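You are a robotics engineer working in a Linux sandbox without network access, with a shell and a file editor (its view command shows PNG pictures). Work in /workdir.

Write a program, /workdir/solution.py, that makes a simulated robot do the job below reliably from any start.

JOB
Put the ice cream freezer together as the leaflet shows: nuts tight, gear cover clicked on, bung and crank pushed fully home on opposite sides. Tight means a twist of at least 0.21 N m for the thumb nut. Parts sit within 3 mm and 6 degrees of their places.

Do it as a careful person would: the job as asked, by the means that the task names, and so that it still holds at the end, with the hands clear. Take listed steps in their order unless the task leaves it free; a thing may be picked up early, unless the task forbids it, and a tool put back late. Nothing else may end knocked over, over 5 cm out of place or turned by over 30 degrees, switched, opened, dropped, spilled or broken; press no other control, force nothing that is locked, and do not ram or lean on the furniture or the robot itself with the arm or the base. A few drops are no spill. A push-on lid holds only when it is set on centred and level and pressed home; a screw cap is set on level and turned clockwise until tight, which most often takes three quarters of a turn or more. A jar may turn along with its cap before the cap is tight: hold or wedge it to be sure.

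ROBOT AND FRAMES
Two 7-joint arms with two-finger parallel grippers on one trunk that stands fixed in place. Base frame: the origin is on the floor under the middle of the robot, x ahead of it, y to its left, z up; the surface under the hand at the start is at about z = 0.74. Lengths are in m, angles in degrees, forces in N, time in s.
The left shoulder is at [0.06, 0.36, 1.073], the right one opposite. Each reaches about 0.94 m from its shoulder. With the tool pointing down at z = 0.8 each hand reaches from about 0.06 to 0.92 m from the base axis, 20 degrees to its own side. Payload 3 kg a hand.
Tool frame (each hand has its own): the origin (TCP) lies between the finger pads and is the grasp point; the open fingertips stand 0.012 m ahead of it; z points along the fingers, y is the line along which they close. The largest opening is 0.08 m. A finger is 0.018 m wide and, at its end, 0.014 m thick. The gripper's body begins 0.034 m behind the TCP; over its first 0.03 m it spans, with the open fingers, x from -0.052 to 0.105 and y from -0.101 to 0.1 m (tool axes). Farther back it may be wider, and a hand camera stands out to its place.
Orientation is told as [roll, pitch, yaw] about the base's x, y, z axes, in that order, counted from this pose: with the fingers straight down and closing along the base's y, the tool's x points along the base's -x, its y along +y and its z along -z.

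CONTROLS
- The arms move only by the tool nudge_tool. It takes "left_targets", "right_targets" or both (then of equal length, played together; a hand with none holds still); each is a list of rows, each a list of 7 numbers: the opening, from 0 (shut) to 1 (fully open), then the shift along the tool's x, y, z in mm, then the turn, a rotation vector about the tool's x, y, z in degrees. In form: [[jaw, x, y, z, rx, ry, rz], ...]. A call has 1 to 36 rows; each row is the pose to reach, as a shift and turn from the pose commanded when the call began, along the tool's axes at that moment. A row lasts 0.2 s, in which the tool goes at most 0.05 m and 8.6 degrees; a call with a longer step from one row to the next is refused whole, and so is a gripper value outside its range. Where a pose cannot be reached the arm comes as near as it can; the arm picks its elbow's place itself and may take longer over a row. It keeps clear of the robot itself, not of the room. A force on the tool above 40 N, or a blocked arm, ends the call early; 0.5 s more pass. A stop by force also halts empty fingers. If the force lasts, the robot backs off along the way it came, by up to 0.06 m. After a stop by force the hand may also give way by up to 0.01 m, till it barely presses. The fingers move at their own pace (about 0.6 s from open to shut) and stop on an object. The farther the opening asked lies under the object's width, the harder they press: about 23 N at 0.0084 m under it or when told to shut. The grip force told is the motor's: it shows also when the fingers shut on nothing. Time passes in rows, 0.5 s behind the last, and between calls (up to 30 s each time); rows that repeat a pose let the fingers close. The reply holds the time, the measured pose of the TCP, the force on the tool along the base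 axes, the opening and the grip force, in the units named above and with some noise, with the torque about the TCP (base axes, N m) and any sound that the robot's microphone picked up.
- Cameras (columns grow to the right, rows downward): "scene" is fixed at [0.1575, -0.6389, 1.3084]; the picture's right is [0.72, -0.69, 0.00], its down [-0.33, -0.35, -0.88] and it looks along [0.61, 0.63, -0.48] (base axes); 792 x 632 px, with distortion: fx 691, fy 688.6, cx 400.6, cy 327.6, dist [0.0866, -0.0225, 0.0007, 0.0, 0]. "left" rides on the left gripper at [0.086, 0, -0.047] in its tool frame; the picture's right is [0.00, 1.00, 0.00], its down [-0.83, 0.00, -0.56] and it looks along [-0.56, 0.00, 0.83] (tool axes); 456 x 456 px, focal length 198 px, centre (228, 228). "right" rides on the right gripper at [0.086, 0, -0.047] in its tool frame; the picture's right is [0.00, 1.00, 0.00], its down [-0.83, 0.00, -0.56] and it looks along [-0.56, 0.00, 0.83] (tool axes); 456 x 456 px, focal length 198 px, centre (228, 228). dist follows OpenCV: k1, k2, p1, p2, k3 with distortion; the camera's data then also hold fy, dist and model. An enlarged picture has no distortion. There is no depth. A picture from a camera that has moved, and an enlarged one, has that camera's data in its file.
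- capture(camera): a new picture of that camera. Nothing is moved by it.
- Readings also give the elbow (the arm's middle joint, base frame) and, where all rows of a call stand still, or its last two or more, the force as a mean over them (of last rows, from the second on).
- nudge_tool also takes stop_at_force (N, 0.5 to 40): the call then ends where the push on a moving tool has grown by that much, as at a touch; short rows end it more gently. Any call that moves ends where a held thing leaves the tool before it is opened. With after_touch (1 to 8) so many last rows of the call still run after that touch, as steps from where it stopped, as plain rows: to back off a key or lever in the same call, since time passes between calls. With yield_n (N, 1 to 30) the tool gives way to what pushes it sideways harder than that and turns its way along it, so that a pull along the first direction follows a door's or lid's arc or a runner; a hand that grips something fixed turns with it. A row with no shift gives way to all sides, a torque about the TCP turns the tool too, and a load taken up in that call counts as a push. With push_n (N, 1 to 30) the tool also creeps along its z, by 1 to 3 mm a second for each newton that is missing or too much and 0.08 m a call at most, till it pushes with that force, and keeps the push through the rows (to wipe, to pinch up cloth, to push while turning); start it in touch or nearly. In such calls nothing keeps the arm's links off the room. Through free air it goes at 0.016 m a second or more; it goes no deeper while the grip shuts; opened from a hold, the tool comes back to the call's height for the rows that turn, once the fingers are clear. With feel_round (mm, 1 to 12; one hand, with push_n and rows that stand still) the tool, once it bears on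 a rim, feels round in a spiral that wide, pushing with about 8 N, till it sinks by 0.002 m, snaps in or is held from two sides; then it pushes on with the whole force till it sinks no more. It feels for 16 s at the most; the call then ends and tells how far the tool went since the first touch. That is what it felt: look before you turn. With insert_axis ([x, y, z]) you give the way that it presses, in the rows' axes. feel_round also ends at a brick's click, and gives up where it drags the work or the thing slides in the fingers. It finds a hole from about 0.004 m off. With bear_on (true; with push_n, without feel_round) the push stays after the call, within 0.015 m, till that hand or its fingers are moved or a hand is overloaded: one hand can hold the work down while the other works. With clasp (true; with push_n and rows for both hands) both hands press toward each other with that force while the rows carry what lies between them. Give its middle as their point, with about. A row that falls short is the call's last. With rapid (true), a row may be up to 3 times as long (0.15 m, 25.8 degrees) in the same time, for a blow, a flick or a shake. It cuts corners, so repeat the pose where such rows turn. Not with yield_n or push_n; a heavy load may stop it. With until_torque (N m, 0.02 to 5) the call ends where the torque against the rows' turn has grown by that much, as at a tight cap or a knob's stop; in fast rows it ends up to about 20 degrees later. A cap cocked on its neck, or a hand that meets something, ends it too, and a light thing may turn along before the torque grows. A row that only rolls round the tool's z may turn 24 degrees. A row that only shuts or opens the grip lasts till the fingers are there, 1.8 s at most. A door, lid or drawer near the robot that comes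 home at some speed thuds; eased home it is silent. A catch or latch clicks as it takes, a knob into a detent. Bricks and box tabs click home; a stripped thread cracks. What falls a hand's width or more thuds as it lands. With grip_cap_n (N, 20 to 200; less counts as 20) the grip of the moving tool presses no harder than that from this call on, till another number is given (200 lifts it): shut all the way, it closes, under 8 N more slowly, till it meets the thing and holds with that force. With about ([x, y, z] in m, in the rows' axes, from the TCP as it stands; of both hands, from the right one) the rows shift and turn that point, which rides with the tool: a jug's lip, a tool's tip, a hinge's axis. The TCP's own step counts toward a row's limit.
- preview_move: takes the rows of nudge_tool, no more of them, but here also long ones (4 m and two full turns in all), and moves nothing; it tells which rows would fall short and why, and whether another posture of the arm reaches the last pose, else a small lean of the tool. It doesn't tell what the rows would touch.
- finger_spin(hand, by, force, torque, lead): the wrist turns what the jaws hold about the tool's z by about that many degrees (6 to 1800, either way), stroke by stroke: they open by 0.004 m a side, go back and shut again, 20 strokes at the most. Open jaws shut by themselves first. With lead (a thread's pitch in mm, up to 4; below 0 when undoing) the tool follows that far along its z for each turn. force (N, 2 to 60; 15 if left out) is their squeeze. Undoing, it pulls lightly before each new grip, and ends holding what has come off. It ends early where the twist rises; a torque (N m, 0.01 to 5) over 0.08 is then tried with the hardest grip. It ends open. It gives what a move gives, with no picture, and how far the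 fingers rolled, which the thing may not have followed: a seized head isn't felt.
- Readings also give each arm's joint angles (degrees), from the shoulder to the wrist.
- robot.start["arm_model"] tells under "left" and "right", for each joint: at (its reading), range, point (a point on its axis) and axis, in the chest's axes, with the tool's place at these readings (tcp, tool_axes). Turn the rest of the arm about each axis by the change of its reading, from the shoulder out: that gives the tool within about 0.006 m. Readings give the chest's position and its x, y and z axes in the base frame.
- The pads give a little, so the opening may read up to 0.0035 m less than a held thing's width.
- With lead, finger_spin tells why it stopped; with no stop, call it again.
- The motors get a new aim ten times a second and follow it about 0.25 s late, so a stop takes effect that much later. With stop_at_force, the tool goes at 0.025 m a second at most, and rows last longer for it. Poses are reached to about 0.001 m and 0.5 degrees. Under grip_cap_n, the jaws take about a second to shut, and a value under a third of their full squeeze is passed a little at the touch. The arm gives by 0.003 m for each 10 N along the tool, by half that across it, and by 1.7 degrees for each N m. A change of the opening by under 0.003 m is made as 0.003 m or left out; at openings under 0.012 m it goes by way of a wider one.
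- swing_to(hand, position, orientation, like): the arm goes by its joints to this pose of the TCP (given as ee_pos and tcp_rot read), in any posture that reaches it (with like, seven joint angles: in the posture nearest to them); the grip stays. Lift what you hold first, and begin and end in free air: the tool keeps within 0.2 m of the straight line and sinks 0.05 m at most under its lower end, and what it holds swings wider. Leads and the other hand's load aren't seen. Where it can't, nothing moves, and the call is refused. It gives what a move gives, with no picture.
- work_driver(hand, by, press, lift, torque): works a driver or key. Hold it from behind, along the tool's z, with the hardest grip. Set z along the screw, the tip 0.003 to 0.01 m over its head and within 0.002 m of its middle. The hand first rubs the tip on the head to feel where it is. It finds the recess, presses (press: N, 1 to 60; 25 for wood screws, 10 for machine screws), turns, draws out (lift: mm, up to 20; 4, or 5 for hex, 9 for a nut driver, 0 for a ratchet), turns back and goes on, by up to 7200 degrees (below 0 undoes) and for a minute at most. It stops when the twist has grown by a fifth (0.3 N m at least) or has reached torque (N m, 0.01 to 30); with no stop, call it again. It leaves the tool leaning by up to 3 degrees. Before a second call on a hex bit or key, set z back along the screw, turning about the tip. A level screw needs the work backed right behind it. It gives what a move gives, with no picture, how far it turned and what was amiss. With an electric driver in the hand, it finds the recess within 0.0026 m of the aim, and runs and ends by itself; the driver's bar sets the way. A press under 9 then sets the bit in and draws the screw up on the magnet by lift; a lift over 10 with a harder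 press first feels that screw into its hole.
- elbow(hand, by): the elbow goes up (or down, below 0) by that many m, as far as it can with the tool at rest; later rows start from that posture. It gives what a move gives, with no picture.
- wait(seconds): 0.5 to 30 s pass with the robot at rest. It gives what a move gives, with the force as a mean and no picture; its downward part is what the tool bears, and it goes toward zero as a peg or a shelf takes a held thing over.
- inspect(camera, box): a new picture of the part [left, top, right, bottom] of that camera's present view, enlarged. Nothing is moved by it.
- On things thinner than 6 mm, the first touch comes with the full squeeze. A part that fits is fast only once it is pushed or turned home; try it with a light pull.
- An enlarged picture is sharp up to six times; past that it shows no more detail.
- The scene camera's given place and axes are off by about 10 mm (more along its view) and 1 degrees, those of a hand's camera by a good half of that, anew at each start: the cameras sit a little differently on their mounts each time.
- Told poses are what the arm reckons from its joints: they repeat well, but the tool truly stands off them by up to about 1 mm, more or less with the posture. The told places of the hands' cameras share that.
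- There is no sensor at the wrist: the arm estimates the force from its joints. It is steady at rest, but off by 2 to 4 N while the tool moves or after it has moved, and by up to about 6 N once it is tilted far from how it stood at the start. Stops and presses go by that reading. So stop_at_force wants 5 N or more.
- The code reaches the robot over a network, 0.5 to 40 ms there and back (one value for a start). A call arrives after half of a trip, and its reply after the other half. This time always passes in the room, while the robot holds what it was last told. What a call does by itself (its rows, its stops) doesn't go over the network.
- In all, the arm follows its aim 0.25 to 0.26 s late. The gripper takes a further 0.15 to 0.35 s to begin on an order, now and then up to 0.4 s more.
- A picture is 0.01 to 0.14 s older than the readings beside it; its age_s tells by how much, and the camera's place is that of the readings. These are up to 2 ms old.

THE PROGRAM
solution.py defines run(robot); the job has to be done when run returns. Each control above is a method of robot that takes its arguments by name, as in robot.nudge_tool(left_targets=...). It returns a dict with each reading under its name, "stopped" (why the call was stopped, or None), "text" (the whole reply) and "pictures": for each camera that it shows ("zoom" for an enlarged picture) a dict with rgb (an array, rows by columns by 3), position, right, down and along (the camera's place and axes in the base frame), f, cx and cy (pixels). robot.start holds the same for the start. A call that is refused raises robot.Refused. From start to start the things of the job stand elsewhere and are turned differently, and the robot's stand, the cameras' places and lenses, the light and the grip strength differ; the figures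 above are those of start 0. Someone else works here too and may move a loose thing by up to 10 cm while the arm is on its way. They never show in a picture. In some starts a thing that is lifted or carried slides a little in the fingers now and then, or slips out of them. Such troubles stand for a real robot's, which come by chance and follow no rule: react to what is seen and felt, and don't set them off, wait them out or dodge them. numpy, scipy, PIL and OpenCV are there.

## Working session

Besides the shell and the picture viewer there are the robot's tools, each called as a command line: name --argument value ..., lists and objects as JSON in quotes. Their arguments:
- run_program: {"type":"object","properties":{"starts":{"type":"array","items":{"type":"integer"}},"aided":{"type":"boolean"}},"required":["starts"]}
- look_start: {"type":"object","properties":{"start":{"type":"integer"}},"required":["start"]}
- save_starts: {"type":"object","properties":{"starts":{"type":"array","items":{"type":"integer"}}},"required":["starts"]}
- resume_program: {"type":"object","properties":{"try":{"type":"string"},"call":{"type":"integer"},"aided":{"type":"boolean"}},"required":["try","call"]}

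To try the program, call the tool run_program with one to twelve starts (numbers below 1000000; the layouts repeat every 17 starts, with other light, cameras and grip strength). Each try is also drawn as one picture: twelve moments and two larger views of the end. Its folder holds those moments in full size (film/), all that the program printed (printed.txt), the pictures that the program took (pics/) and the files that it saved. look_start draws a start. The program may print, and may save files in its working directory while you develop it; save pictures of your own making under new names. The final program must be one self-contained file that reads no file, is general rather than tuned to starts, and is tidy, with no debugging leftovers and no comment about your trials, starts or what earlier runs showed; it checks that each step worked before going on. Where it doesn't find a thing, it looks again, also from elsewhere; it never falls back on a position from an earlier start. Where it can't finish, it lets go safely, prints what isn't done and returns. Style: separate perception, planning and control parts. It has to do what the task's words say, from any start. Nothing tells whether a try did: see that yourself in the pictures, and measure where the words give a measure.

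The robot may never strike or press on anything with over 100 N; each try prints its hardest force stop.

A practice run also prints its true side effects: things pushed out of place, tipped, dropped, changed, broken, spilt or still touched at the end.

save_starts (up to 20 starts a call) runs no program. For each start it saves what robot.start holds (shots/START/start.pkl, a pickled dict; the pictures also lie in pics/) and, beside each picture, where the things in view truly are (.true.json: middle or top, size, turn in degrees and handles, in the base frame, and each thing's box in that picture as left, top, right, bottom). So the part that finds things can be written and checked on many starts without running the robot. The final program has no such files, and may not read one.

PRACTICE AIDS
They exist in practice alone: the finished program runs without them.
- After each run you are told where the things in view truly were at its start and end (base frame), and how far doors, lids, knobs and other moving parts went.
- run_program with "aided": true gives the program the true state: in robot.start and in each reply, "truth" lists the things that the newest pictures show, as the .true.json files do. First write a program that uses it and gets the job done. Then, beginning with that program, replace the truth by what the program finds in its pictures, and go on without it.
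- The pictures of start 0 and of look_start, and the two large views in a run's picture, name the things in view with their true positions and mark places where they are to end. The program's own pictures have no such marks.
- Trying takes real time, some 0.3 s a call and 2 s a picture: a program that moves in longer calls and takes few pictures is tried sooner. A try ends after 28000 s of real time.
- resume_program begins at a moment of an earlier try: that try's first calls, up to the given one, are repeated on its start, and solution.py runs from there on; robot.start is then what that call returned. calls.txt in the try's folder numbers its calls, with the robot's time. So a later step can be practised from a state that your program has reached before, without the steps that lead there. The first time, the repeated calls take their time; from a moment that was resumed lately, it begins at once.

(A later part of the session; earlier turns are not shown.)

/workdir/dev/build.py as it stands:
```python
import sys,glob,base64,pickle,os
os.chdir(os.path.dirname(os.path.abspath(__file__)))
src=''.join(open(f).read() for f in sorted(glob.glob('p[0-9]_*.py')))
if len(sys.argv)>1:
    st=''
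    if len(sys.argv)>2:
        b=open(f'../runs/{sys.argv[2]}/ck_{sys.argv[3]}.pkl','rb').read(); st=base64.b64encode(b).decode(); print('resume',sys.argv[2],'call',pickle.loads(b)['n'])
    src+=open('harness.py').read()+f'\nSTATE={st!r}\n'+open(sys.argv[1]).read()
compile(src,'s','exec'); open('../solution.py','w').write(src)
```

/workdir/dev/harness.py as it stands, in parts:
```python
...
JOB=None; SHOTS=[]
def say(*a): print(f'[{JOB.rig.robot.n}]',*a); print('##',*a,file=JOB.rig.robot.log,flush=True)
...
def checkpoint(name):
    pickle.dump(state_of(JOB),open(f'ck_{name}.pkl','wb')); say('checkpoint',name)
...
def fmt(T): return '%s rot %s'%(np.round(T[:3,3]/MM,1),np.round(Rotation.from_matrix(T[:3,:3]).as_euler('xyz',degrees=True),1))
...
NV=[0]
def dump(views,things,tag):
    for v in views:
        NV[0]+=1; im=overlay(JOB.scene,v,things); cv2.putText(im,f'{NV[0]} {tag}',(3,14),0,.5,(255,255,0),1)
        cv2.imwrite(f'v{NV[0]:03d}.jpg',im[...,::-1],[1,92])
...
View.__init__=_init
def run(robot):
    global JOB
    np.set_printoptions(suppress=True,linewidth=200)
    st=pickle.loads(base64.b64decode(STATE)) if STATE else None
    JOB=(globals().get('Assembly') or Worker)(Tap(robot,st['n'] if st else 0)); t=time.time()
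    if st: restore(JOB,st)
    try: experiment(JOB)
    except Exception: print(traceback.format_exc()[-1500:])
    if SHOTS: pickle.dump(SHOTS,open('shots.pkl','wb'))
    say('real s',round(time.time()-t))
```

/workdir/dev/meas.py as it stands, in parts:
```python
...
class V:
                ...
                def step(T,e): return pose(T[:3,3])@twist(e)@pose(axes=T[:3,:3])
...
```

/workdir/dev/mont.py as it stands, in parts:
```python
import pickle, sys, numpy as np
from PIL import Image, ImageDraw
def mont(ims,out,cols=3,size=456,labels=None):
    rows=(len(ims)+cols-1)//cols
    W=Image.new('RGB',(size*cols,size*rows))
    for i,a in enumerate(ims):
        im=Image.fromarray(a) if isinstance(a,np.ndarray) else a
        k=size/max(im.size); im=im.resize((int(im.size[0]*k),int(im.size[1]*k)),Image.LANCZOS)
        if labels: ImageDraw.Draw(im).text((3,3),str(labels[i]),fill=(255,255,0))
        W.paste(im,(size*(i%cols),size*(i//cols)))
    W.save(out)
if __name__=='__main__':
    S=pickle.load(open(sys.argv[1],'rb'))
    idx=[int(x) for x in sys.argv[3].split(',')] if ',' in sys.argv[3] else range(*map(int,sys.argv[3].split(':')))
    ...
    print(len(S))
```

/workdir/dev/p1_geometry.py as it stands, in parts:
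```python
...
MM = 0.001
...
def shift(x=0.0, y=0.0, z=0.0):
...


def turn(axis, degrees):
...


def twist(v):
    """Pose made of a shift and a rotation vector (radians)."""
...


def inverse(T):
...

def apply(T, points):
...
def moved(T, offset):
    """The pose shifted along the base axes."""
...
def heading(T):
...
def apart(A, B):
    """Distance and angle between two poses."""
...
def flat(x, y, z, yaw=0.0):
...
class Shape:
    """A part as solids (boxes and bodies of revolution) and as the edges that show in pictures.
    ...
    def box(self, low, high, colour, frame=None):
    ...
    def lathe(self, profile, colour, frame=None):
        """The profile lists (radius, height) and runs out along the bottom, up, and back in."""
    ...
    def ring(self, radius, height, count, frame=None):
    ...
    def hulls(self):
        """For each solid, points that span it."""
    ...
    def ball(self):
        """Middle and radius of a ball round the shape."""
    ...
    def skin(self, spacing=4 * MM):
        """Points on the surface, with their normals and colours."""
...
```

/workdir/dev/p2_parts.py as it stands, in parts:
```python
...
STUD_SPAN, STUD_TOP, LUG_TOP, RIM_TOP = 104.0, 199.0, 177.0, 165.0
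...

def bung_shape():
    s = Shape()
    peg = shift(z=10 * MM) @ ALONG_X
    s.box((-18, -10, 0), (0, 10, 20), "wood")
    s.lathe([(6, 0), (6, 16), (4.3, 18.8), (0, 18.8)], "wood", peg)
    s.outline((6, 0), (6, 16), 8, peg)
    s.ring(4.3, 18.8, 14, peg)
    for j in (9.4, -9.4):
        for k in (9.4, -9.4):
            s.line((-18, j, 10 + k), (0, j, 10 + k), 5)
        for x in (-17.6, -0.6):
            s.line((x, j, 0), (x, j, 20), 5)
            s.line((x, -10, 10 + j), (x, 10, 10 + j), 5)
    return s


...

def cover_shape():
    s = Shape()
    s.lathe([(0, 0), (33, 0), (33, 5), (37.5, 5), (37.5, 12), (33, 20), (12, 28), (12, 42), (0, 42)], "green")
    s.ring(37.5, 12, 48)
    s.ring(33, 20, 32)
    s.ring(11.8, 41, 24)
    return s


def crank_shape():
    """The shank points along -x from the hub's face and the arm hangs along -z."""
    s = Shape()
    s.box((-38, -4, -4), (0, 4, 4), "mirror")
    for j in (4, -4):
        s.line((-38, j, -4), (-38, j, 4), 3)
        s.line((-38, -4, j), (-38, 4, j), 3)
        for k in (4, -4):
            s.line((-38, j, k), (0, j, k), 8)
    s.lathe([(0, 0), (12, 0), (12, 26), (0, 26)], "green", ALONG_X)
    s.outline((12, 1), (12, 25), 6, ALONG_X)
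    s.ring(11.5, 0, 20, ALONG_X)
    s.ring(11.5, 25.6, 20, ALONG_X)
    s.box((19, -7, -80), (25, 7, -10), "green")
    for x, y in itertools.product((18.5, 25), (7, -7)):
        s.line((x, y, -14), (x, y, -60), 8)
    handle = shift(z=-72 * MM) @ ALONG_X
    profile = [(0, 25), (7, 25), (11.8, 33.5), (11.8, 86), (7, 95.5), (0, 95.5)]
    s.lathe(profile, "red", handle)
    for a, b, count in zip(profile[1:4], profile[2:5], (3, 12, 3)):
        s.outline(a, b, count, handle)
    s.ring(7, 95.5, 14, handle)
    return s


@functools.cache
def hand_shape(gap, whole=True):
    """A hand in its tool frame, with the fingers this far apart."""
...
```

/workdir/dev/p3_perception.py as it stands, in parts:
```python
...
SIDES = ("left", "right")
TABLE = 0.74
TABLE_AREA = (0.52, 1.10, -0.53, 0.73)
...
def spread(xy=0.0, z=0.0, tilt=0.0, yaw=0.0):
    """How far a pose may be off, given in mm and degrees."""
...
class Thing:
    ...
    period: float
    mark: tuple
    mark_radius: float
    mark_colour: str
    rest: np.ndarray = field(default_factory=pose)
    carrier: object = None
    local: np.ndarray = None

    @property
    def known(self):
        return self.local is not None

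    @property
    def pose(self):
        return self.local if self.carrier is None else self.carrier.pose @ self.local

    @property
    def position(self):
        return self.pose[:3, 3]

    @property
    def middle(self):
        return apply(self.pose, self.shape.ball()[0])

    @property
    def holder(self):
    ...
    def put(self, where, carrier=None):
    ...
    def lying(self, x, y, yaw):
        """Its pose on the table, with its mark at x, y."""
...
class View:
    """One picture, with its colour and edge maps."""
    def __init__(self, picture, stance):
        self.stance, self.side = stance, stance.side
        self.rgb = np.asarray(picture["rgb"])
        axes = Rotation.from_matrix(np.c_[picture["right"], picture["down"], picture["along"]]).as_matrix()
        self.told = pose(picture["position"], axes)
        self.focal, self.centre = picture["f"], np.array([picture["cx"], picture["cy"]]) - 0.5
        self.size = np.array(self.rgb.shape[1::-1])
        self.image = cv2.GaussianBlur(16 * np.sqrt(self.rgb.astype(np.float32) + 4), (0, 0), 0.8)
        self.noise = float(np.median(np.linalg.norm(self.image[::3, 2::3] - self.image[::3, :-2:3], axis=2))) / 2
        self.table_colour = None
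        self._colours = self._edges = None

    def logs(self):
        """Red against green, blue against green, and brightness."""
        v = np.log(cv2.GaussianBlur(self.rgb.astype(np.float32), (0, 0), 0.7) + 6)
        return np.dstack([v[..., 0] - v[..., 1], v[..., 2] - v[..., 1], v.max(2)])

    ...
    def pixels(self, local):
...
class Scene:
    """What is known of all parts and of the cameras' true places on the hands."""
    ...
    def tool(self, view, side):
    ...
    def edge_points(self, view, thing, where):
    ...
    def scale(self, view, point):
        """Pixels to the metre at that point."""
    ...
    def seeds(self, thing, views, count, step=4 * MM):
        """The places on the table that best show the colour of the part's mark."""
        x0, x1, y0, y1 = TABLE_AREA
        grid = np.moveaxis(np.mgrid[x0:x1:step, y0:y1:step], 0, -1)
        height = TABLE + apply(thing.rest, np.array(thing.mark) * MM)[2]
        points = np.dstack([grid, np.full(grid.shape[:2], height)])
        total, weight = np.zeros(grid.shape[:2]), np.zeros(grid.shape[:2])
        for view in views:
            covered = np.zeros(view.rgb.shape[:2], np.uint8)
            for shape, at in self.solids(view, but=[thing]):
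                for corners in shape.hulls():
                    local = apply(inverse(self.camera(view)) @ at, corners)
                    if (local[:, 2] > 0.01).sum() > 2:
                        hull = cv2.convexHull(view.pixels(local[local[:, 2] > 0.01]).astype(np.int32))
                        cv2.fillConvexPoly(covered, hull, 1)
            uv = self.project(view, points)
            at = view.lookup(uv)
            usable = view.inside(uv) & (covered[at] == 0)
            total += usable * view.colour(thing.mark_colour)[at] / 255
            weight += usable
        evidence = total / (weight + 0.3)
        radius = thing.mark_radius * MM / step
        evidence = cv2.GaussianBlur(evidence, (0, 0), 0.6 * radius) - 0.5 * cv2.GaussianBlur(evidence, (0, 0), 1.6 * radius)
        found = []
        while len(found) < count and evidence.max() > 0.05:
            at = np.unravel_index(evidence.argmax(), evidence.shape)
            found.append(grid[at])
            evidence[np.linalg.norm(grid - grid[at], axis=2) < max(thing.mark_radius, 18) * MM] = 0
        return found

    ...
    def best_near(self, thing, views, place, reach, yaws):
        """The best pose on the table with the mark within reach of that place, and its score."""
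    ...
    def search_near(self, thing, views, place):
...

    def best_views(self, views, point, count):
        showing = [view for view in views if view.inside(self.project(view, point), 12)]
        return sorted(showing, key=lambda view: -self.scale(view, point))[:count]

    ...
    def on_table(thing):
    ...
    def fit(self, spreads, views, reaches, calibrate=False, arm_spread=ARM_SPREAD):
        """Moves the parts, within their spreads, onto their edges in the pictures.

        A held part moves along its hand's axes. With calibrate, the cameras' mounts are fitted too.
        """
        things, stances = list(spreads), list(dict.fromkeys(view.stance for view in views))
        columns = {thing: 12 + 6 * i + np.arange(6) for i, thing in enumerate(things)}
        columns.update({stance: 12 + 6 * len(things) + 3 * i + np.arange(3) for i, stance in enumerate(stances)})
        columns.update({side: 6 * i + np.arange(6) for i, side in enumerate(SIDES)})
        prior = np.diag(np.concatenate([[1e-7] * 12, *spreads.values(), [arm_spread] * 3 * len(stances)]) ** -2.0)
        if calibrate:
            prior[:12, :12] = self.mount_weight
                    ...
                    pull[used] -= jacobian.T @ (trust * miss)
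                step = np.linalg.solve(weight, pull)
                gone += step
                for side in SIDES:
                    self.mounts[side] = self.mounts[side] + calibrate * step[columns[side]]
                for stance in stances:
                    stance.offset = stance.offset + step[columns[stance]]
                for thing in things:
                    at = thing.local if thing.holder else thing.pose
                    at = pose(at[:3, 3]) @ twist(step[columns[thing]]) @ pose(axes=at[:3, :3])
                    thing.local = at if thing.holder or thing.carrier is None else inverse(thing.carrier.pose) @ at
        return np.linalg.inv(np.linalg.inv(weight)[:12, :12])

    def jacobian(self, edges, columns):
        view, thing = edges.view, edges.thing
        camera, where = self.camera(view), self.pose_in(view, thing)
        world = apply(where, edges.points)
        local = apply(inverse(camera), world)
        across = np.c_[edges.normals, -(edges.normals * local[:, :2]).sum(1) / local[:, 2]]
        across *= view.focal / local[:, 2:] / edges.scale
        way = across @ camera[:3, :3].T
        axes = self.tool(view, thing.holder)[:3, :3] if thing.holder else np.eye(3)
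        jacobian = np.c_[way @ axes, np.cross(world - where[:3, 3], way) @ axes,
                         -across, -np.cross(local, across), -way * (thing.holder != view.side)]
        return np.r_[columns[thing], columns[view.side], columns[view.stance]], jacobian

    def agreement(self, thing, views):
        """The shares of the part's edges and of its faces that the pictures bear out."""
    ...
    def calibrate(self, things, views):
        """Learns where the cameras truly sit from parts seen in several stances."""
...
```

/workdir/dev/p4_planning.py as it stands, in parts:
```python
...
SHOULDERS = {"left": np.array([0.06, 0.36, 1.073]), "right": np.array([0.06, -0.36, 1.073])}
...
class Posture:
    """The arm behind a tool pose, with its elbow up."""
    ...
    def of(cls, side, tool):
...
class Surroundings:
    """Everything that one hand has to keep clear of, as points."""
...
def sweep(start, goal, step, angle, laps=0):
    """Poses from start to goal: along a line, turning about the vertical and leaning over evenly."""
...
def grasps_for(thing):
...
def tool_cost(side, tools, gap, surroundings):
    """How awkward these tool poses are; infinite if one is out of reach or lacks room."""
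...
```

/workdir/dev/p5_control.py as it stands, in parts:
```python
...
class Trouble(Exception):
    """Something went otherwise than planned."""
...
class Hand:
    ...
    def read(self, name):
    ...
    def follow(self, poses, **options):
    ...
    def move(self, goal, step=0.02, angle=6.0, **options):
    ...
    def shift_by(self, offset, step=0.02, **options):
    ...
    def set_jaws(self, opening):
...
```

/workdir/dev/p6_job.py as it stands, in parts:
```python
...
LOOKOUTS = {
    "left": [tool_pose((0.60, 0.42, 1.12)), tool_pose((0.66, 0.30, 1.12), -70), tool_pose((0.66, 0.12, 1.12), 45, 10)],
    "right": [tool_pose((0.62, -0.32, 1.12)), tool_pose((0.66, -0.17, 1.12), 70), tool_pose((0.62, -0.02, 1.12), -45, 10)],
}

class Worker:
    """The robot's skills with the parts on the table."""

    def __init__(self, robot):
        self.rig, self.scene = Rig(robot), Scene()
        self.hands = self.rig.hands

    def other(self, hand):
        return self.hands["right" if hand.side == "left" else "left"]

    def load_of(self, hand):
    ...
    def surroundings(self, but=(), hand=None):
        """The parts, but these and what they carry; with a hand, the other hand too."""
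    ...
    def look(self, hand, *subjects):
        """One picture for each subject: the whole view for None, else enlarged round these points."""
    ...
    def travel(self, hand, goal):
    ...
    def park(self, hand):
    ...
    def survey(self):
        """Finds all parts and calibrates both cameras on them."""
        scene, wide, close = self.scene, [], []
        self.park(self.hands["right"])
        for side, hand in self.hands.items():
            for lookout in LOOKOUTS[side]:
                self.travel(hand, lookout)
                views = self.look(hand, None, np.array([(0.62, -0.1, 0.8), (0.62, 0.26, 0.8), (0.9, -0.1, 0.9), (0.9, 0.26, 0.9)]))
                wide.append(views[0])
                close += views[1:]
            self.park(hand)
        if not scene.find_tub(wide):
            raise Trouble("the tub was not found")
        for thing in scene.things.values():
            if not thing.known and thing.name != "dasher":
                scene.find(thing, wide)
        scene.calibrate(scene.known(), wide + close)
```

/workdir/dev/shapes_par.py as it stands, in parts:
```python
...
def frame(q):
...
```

View /workdir/pics/m1.png

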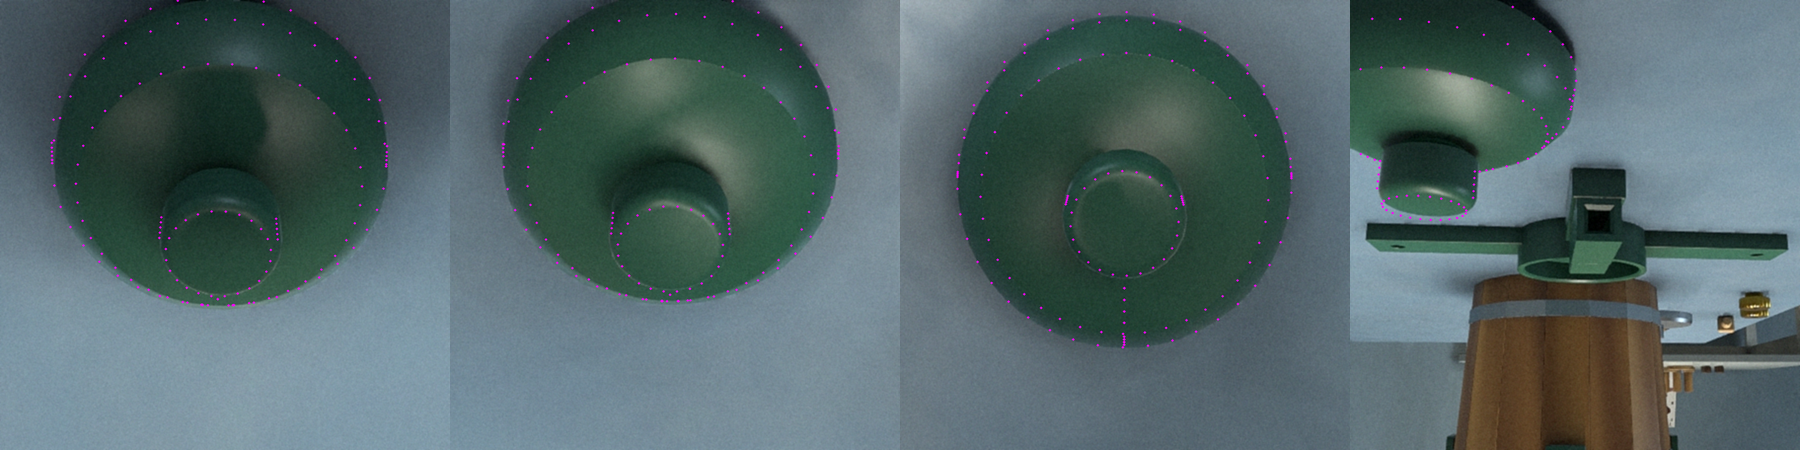

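```bash
cd /workdir/dev; export OMP_NUM_THREADS=1; python3 - <<'E'
s=open('p2_parts.py').read()
a=s.index("def cover_shape"); b=s.index("def crank_shape")
s=s[:a]+'''def cover_shape():
    s = Shape()
    dome = [(37.3, 4.2), (36.2, 12.8), (30.1, 20.3), (11.8, 28.5), (11.8, 40)]
    s.lathe([(0, 0), (32, 0), (32, 4.2), *dome, (10.3, 41.5), (0, 41.5)], "green")
    for low, high in zip(dome, dome[1:]):
        s.outline(low, high, 4)
    s.ring(*dome[0], 40)
    s.ring(*dome[1], 16)
    s.ring(*dome[2], 24)
    s.ring(11, 41, 24)
    return s


'''+s[b:]
open('p2_parts.py','w').write(s)

s=open('p3_perception.py').read()
s=s.replace("""    @property
    def holder(self):""","""    @property
    def outline(self):
        return apply(self.pose, np.vstack(self.shape.hulls()))

    @property
    def yaw(self):
        return heading(self.pose @ inverse(self.rest))

    @property
    def holder(self):""")
s=s.replace("""    def logs(self):""","""    def reduced(self, factor):
        \"\"\"The same picture with fewer pixels.\"\"\"
        if factor <= 1:
            return self
        if factor not in self._reduced:
            size = self.size // factor
            rgb = cv2.resize(self.rgb[:size[1] * factor, :size[0] * factor], size, interpolation=cv2.INTER_AREA)
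            cx, cy = (self.centre + 0.5) / factor
            right, down, along, position = self.told[:3].T
            view = View(dict(rgb=rgb, right=right, down=down, along=along, position=position,
                             f=self.focal / factor, cx=cx, cy=cy), self.stance)
            view.table_colour, view.noise = self.table_colour, self.noise
            self._reduced[factor] = view
        return self._reduced[factor]

    def logs(self):""")
s=s.replace("        self._colours = self._edges = None\n","        self._colours, self._edges, self._reduced = None, None, {}\n")
s=s.replace("""        for view in views:
            points, tangents = self.edge_points(view, thing, where)
            if len(points) < 12:""","""        for view in views:
            view = view.reduced(round(self.scale(view, apply(where, thing.shape.ball()[0])) / 900))
            points, tangents = self.edge_points(view, thing, where)
            if len(points) < 12:""")
s=s.replace("""    def best_views(""","""    def find_dasher(self, views):
        \"\"\"Looks for the dasher upright in its block.\"\"\"
        dasher, block = self["dasher"], self["block"]
        dasher.put(None)
        if block.known:
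            views = self.best_views(views, block.position + 0.1 * Z, 3)
            dasher.put(self.search_near(dasher, views, block.position[:2])[0], block)
            self.fit({dasher: spread(xy=1, yaw=10)}, views, (3, 2, 1))
            if self.agreement(dasher, views)[0] < 0.35:
                dasher.put(None)
        return dasher.known

    def confirm(self, thing, views):
        \"\"\"Measures a part on the table anew; tells whether it still lies about where it was.\"\"\"
        before, carrier = thing.pose, thing.carrier
        yaws = thing.yaw + (np.arange(-12, 13, 4) if thing.period else np.zeros(1))
        place, yaw, _ = self.best_near(thing, views, apply(before, np.array(thing.mark) * MM)[:2], 8 * MM, yaws)
        thing.put(thing.lying(*place, yaw), carrier)
        self.fit({thing: self.on_table(thing)}, views, (2.5, 1.5, 0.8), arm_spread=1e-6)
        if not self.shows(thing, views):
            thing.put(before, carrier)
            return False
        return True

    def shows(self, thing, views):
        edges, colour = self.agreement(thing, views)
        return edges > 0.4 and colour > 0.3

    def best_views(""")
s=s.replace("""                    at = thing.local if thing.holder else thing.pose
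                    at = pose(at[:3, 3]) @ twist(step[columns[thing]]) @ pose(axes=at[:3, :3])
                    thing.local = at if thing.holder or thing.carrier is None else inverse(thing.carrier.pose) @ at
""","""                    if thing.holder:
                        thing.local = twist(step[columns[thing]]) @ thing.local
                    else:
                        at = pose(thing.position)
                        thing.put(at @ twist(step[columns[thing]]) @ inverse(at) @ thing.pose, thing.carrier)
""")
s=s.replace("""        axes = self.tool(view, thing.holder)[:3, :3] if thing.holder else np.eye(3)
        jacobian = np.c_[way @ axes, np.cross(world - where[:3, 3], way) @ axes,""","""        pivot = self.tool(view, thing.holder) if thing.holder else pose(where[:3, 3])
        jacobian = np.c_[way @ pivot[:3, :3], np.cross(world - pivot[:3, 3], way) @ pivot[:3, :3],""")
s=s.replace("A held part moves along its hand's axes.","A held part moves in its hand's frame.")
open('p3_perception.py','w').write(s)

s=open('p6_job.py').read()
s=s.replace("""        for thing in scene.things.values():
            if not thing.known and thing.name != "dasher":
                scene.find(thing, wide)
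        scene.calibrate(scene.known(), wide + close)
""","""        for thing in scene.things.values():
            if not thing.known:
                self.find(thing, wide)
        scene.calibrate(scene.known(but=[scene["dasher"]]), wide + close)

    def find(self, thing, views):
        if thing.name != "dasher":
            return self.scene.find(thing, views)
        block = self.scene["block"]
        thing.put(None)
        if not (block.known and self.scene.confirm(block, views)):
            self.scene.find(block, views)
        return self.scene.find_dasher(views)

    def search(self, thing, first):
        \"\"\"Looks for a part that is not where it was, from one lookout after the other.\"\"\"
        views = []
        near = thing.position if thing.known else first.pose[:3, 3]
        thing.put(None)
        for hand in (first, self.other(first)):
            if self.load_of(hand):
                continue
            self.park(self.other(hand))
            for lookout in sorted(LOOKOUTS[hand.side], key=lambda tool: np.linalg.norm(tool[:2, 3] - near[:2])):
                self.travel(hand, lookout)
                views += self.look(hand, None)
                if len(views) > 1 and self.find(thing, views):
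                    return
        raise Trouble(f"the {thing.name} was not found")

    # Picking up and setting down

    def choose_grasp(self, thing, goals, sides=SIDES, fits=lambda grasp: True):
        \"\"\"The best hand, grasp and goal for bringing the part to one of the goals; None if there is none.\"\"\"
        around, best, best_cost = self.surroundings([thing]), None, np.inf
        known = {}

        def cost(side, tool, gap):
            key = side, *np.round(tool[:3].ravel(), 3)
            if key not in known:
                known[key] = tool_cost(side, [tool, moved(tool, 0.04 * Z)], gap, around)
            return known[key]

        for side, grasp in itertools.product(sides, filter(fits, grasps_for(thing))):
            start = thing.pose @ grasp.tool
            base = grasp.cost + 3 * abs(start[1, 3] - SHOULDERS[side][1])
            if base < best_cost and (base := base + cost(side, start, grasp.opening)) < best_cost:
                for goal in goals:
                    total = base + apart(start, goal @ grasp.tool)[1] / 300
                    if total < best_cost and (total := total + cost(side, goal @ grasp.tool, grasp.width + 0.012)) < best_cost:
                        best, best_cost = (self.hands[side], grasp, goal), total
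        return best

    def grip(self, hand, thing, grasp):
        \"\"\"Closes the hand on the part; tells whether the part was there.\"\"\"
        self.park(self.other(hand))
        hand.opening = grasp.opening
        self.travel(hand, moved(thing.pose @ grasp.tool, HOVER * Z))
        if not self.scene.confirm(thing, self.look(hand, thing.outline)):
            return False
        goal = thing.pose @ grasp.tool
        hand.move(moved(goal, 0.035 * Z))
        stopped = hand.move(moved(goal, 0.008 * Z), stop_at_force=10) or hand.move(goal, stop_at_force=10)
        if not stopped:
            hand.set_jaws(0.0)
            if -4.5 * MM < hand.gap - grasp.width < 2.5 * MM:
                seen = inverse(hand.pose) @ thing.pose
                thing.put(hand.pose @ shift(y=-apply(seen, grasp.tool[:3, 3])[1]) @ seen, hand)
                return True
        self.let_go(hand, grasp.opening)
        return False

    def let_go(self, hand, opening, way=Z, distance=0.06):
        load = self.load_of(hand)
        if load:
            load.put(load.pose)
        hand.set_jaws(opening)
        hand.shift_by(way * 0.015, step=0.008)
        hand.shift_by(way * (distance - 0.015))

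    def check_load(self, hand):
        \"\"\"Measures how the part sits in the hand.\"\"\"
        thing = self.load_of(hand)
        views = self.look(hand, thing.outline)
        self.scene.fit({thing: IN_HAND}, views, (3, 2, 1, 0.6))
        if not self.scene.shows(thing, views):
            raise Trouble(f"the {thing.name} is not in the hand")

    def pick_up(self, thing, choose):
        \"\"\"Lifts the part with the grasp that choose() gives; returns that choice.\"\"\"
        for _ in range(4):
            hand, grasp, _ = choice = choose()
            if self.grip(hand, thing, grasp):
                hand.shift_by(0.01 * Z, step=0.005)
                hand.shift_by(0.025 * Z, step=0.012)
                self.check_load(hand)
                return choice
            self.search(thing, hand)
        raise Trouble(f"the {thing.name} could not be picked up")

    def set_down(self, hand, where, opening):
        thing = self.load_of(hand)
        self.travel(hand, moved(where @ inverse(thing.local), 0.025 * Z))
        hand.move(moved(where @ inverse(thing.local), -0.5 * MM * Z), stop_at_force=8)
        self.let_go(hand, opening)
        thing.put(where)
        if not self.scene.confirm(thing, self.look(hand, thing.outline)):
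            self.search(thing, hand)

    def free_places(self, thing, keep_out):
        \"\"\"Places on the table within easy reach and away from all else, the nearest first.\"\"\"
        grid = np.mgrid[0.55:0.8:0.015, -0.46:0.64:0.015].reshape(2, -1).T
        own = (thing.outline - thing.position)[:, :2]
        size = np.linalg.norm(own, axis=1).max()
        others = np.vstack([apply(other.pose, other.shape.skin(6 * MM)[0]) for other in self.scene.known([thing])])
        room = np.minimum(cKDTree(others[:, :2]).query(grid)[0], cKDTree(keep_out).query(grid)[0]) - size
        usable = (room > 0.02) & (grid[:, 0] + own[:, 0].min() > TABLE_AREA[0] + 0.015)
        merit = np.linalg.norm(grid - thing.position[:2], axis=1) - 4 * np.minimum(room, 0.05)
        return [grid[i] for i in np.argsort(merit) if usable[i]]

    def set_aside(self, thing, keep_out):
        \"\"\"Brings a part to a free place away from the points of keep_out.\"\"\"
        def choose():
            for place in self.free_places(thing, keep_out)[:60:6]:
                goals = [pose(np.r_[place, thing.position[2]]) @ turn(Z, yaw) @ pose(axes=thing.pose[:3, :3])
                         for yaw in ([0] if thing.period else range(0, 360, 30))]
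                if choice := self.choose_grasp(thing, goals):
                    return choice
            raise Trouble(f"the {thing.name} cannot be set aside")

        hand, grasp, goal = self.pick_up(thing, choose)
        self.set_down(hand, goal, grasp.opening)

    def slide_tub(self, goal):
        \"\"\"Slides and turns the tub by its rim.\"\"\"
        tub = self.scene["tub"]
        around = self.surroundings([tub])

        def cost(side, grasp):
            tools = [where @ grasp.tool for where in [tub.pose] + sweep(tub.pose, goal, 0.04, 20)]
            rolls = [Posture.of(side, tool).roll for tool in tools]
            own = tool_cost(side, [tub.pose @ grasp.tool], grasp.opening, Surroundings([(lugs_shape(), tub.pose)]))
            return own + tool_cost(side, tools, grasp.opening, around) + (np.inf if np.ptp(rolls) > 200 else 0)

        for _ in range(4):
            distance, angle = apart(tub.pose, goal)
            if distance < 8 * MM and angle < 5:
                return
            costs = {(side, i): cost(side, grasp) for side in SIDES for i, grasp in enumerate(grasps_for(tub))}
            side, i = min(costs, key=costs.get)
            if not np.isfinite(costs[side, i]):
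                break
            hand, grasp = self.hands[side], grasps_for(tub)[i]
            if not self.grip(hand, tub, grasp):
                self.search(tub, hand)
                continue
            hold = inverse(tub.local)
            hand.follow([moved(where @ hold, 2 * MM * Z) for where in sweep(tub.pose, goal, 0.008, 3)] + [goal @ hold])
            self.let_go(hand, grasp.opening, distance=0.1)
            tub.put(tub.lying(*tub.position[:2], tub.yaw))
            if not self.scene.confirm(tub, self.look(hand, tub.outline)):
                self.search(tub, hand)
        raise Trouble("the tub could not be brought within reach")
""")
s=s.replace("\n\nclass Worker","HOVER = 0.07\nIN_HAND = spread(xy=(1.5, 0.5), z=1.0, tilt=(1.0, 3.0), yaw=2.0)\n\n\nclass Worker")
open('p6_job.py','w').write(s)
s=open('p2_parts.py').read()
s=s.replace("def bung_shape",'''def lugs_shape():
    """What stands above the tub's rim."""
    s = Shape()
    for angle in (90, -90, 0):
        s.box((84, -14, 130), (116, 14, LUG_TOP), "green", turn(Z, angle))
    for side in (1, -1):
        s.box((-3, side * STUD_SPAN - 3, LUG_TOP), (3, side * STUD_SPAN + 3, STUD_TOP), "mirror")
    return s


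def bung_shape''').replace("def lugs_shape","@functools.cache\ndef lugs_shape")
open('p2_parts.py','w').write(s)
s=open('harness.py').read()
s=s.replace("def run(robot):",'''_ag=Scene.agreement
QUIET=[True]
def _agree(s,thing,views):
    r=_ag(s,thing,views)
    if len(views)<5 and JOB:
        print('#  agree',thing.name,np.round(r,2),'held' if thing.holder else '',fmt(thing.local if thing.holder else thing.pose),'v%d'%(NV[0]+1),file=JOB.rig.robot.log,flush=True); dump(views,[thing],thing.name)
    return r
Scene.agreement=_agree
def truth(*names):
    for k,t in JOB.rig.robot.truth.items():
        if any(n in k for n in names): say('TRUTH',k,t['centre'],t['yaw'],t['tilt'],t['foot_top_z'])
def run(robot):''')
open('harness.py','w').write(s)
E
cat > x.py <<'E'
def experiment(j):
    sc=j.scene; j.survey(); checkpoint('survey'); say('dasher',fmt(sc['dasher'].pose))
    tub=sc['tub']; goal=flat(.675,.06,TABLE,-65)
    ko=np.vstack([apply(w,tub.shape.skin(.012)[0])[:,:2] for w in sweep(tub.pose,goal,.03,20)]+[goal[:2,3]+.13*np.c_[np.cos(np.arange(0,6.3,.1)),np.sin(np.arange(0,6.3,.1))]])
    for n in ('first nut','second nut'):
        if np.linalg.norm(sc[n].position[:2]-goal[:2,3])<.165: j.set_aside(sc[n],ko); say(n,fmt(sc[n].pose))
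    j.slide_tub(goal); say('tub',fmt(tub.pose)); truth('tub','nut'); checkpoint('tub')
E
python3 build.py x.py
cat > vm.py <<'E'
import sys,glob
from mont import mont
from PIL import Image
d='../runs/'+sys.argv[1]; fs=sorted(glob.glob(d+'/v*.jpg'))
if len(sys.argv)>2:
    idx=[int(x) for x in sys.argv[2].split(',')] if ',' in sys.argv[2] else range(*map(int,sys.argv[2].split(':')))
    fs=[d+'/v%03d.jpg'%i for i in idx if d+'/v%03d.jpg'%i in fs]
c=int(sys.argv[3]) if len(sys.argv)>3 else 4
mont([Image.open(f) for f in fs],'/tmp/a.png',min(c,len(fs)),int(sys.argv[4]) if len(sys.argv)>4 else 400); print(len(fs))
E
```

```text
(no output)
```

run_program --starts '[0]' --aided true

```text
start 0: the program ran to its end; ended at 51 s after 30 calls; force stops 0; side effects: ic nut1 is still touched; picture: runs/011_start0/film.png
truly, at the start (base frame, m): wooden freezer tub middle [0.77, 0.102, 0.839], turned -94.0 degrees; cream can middle [0.816, 0.296, 0.81], turned -102.0 degrees; dasher middle [0.861, 0.423, 0.841], turned -85.0 degrees; can lid middle [0.674, 0.299, 0.754], turned -87.0 degrees; gear frame middle [0.75, -0.122, 0.755], turned -95.0 degrees; drive gear middle [0.661, 0.439, 0.751], turned -73.0 degrees; freezer crank middle [0.599, -0.276, 0.752], turned -83.0 degrees; wooden bung middle [0.583, 0.291, 0.75], turned -81.0 degrees; gear cover middle [0.788, -0.272, 0.761], turned 33.0 degrees; thumb nut middle [0.577, 0.187, 0.747], turned 31.0 degrees; thumb nut middle [0.595, 0.122, 0.747], turned -29.0 degrees
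truly, at the end (base frame, m): wooden freezer tub middle [0.77, 0.102, 0.839], turned -94.0 degrees; cream can middle [0.816, 0.296, 0.81], turned -102.0 degrees; dasher middle [0.861, 0.423, 0.841], turned -85.0 degrees; can lid middle [0.674, 0.299, 0.754], turned -87.0 degrees; gear frame middle [0.75, -0.122, 0.755], turned -95.0 degrees; drive gear middle [0.661, 0.439, 0.751], turned -73.0 degrees; freezer crank middle [0.599, -0.276, 0.752], turned -83.0 degrees; wooden bung middle [0.583, 0.291, 0.75], turned -81.0 degrees; gear cover middle [0.788, -0.272, 0.761], turned 33.0 degrees; thumb nut middle [0.577, 0.187, 0.747], turned 31.0 degrees; thumb nut middle [0.595, 0.122, 0.782], turned -29.0 degrees; dasher block middle [0.861, 0.423, 0.751], turned -85.0 degrees
[21] checkpoint survey
[21] dasher [861.1 424.3 744. ] rot [-0.  -0.  95.5]
Traceback (most recent call last):
  File "solution.py", line 1579, in run
    try: experiment(JOB)
         ~~~~~~~~~~^^^^^
  File "solution.py", line 1590, in experiment
    if np.linalg.norm(sc[n].position[:2]-goal[:2,3])<.165: j.set_aside(sc[n],ko); say(n,fmt(sc[n].pose))
                                                           ~~~~~~~~~~~^^^^^^^^^^
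  File "solution.py", line 1481, in set_aside
    self.set_down(hand, goal, grasp.opening)
    ~~~~~~~~~~~~~^^^^^^^^^^^^^^^^^^^^^^^^^^^
  File "solution.py", line 1452, in set_down
    self.travel(hand, moved(where @ inverse(thing.local), 0.025 * Z))
    ~~~~~~~~~~~^^^^^^^^^^^^^^^^^^^^^^^^^^^^^^^^^^^^^^^^^^^^^^^^^^^^^^
  File "solution.py", line 1329, in travel
    raise Trouble(f"no clear way for the {hand.side} hand")
<run_path>.Trouble: no clear way for the left hand

[30] real s 54
```

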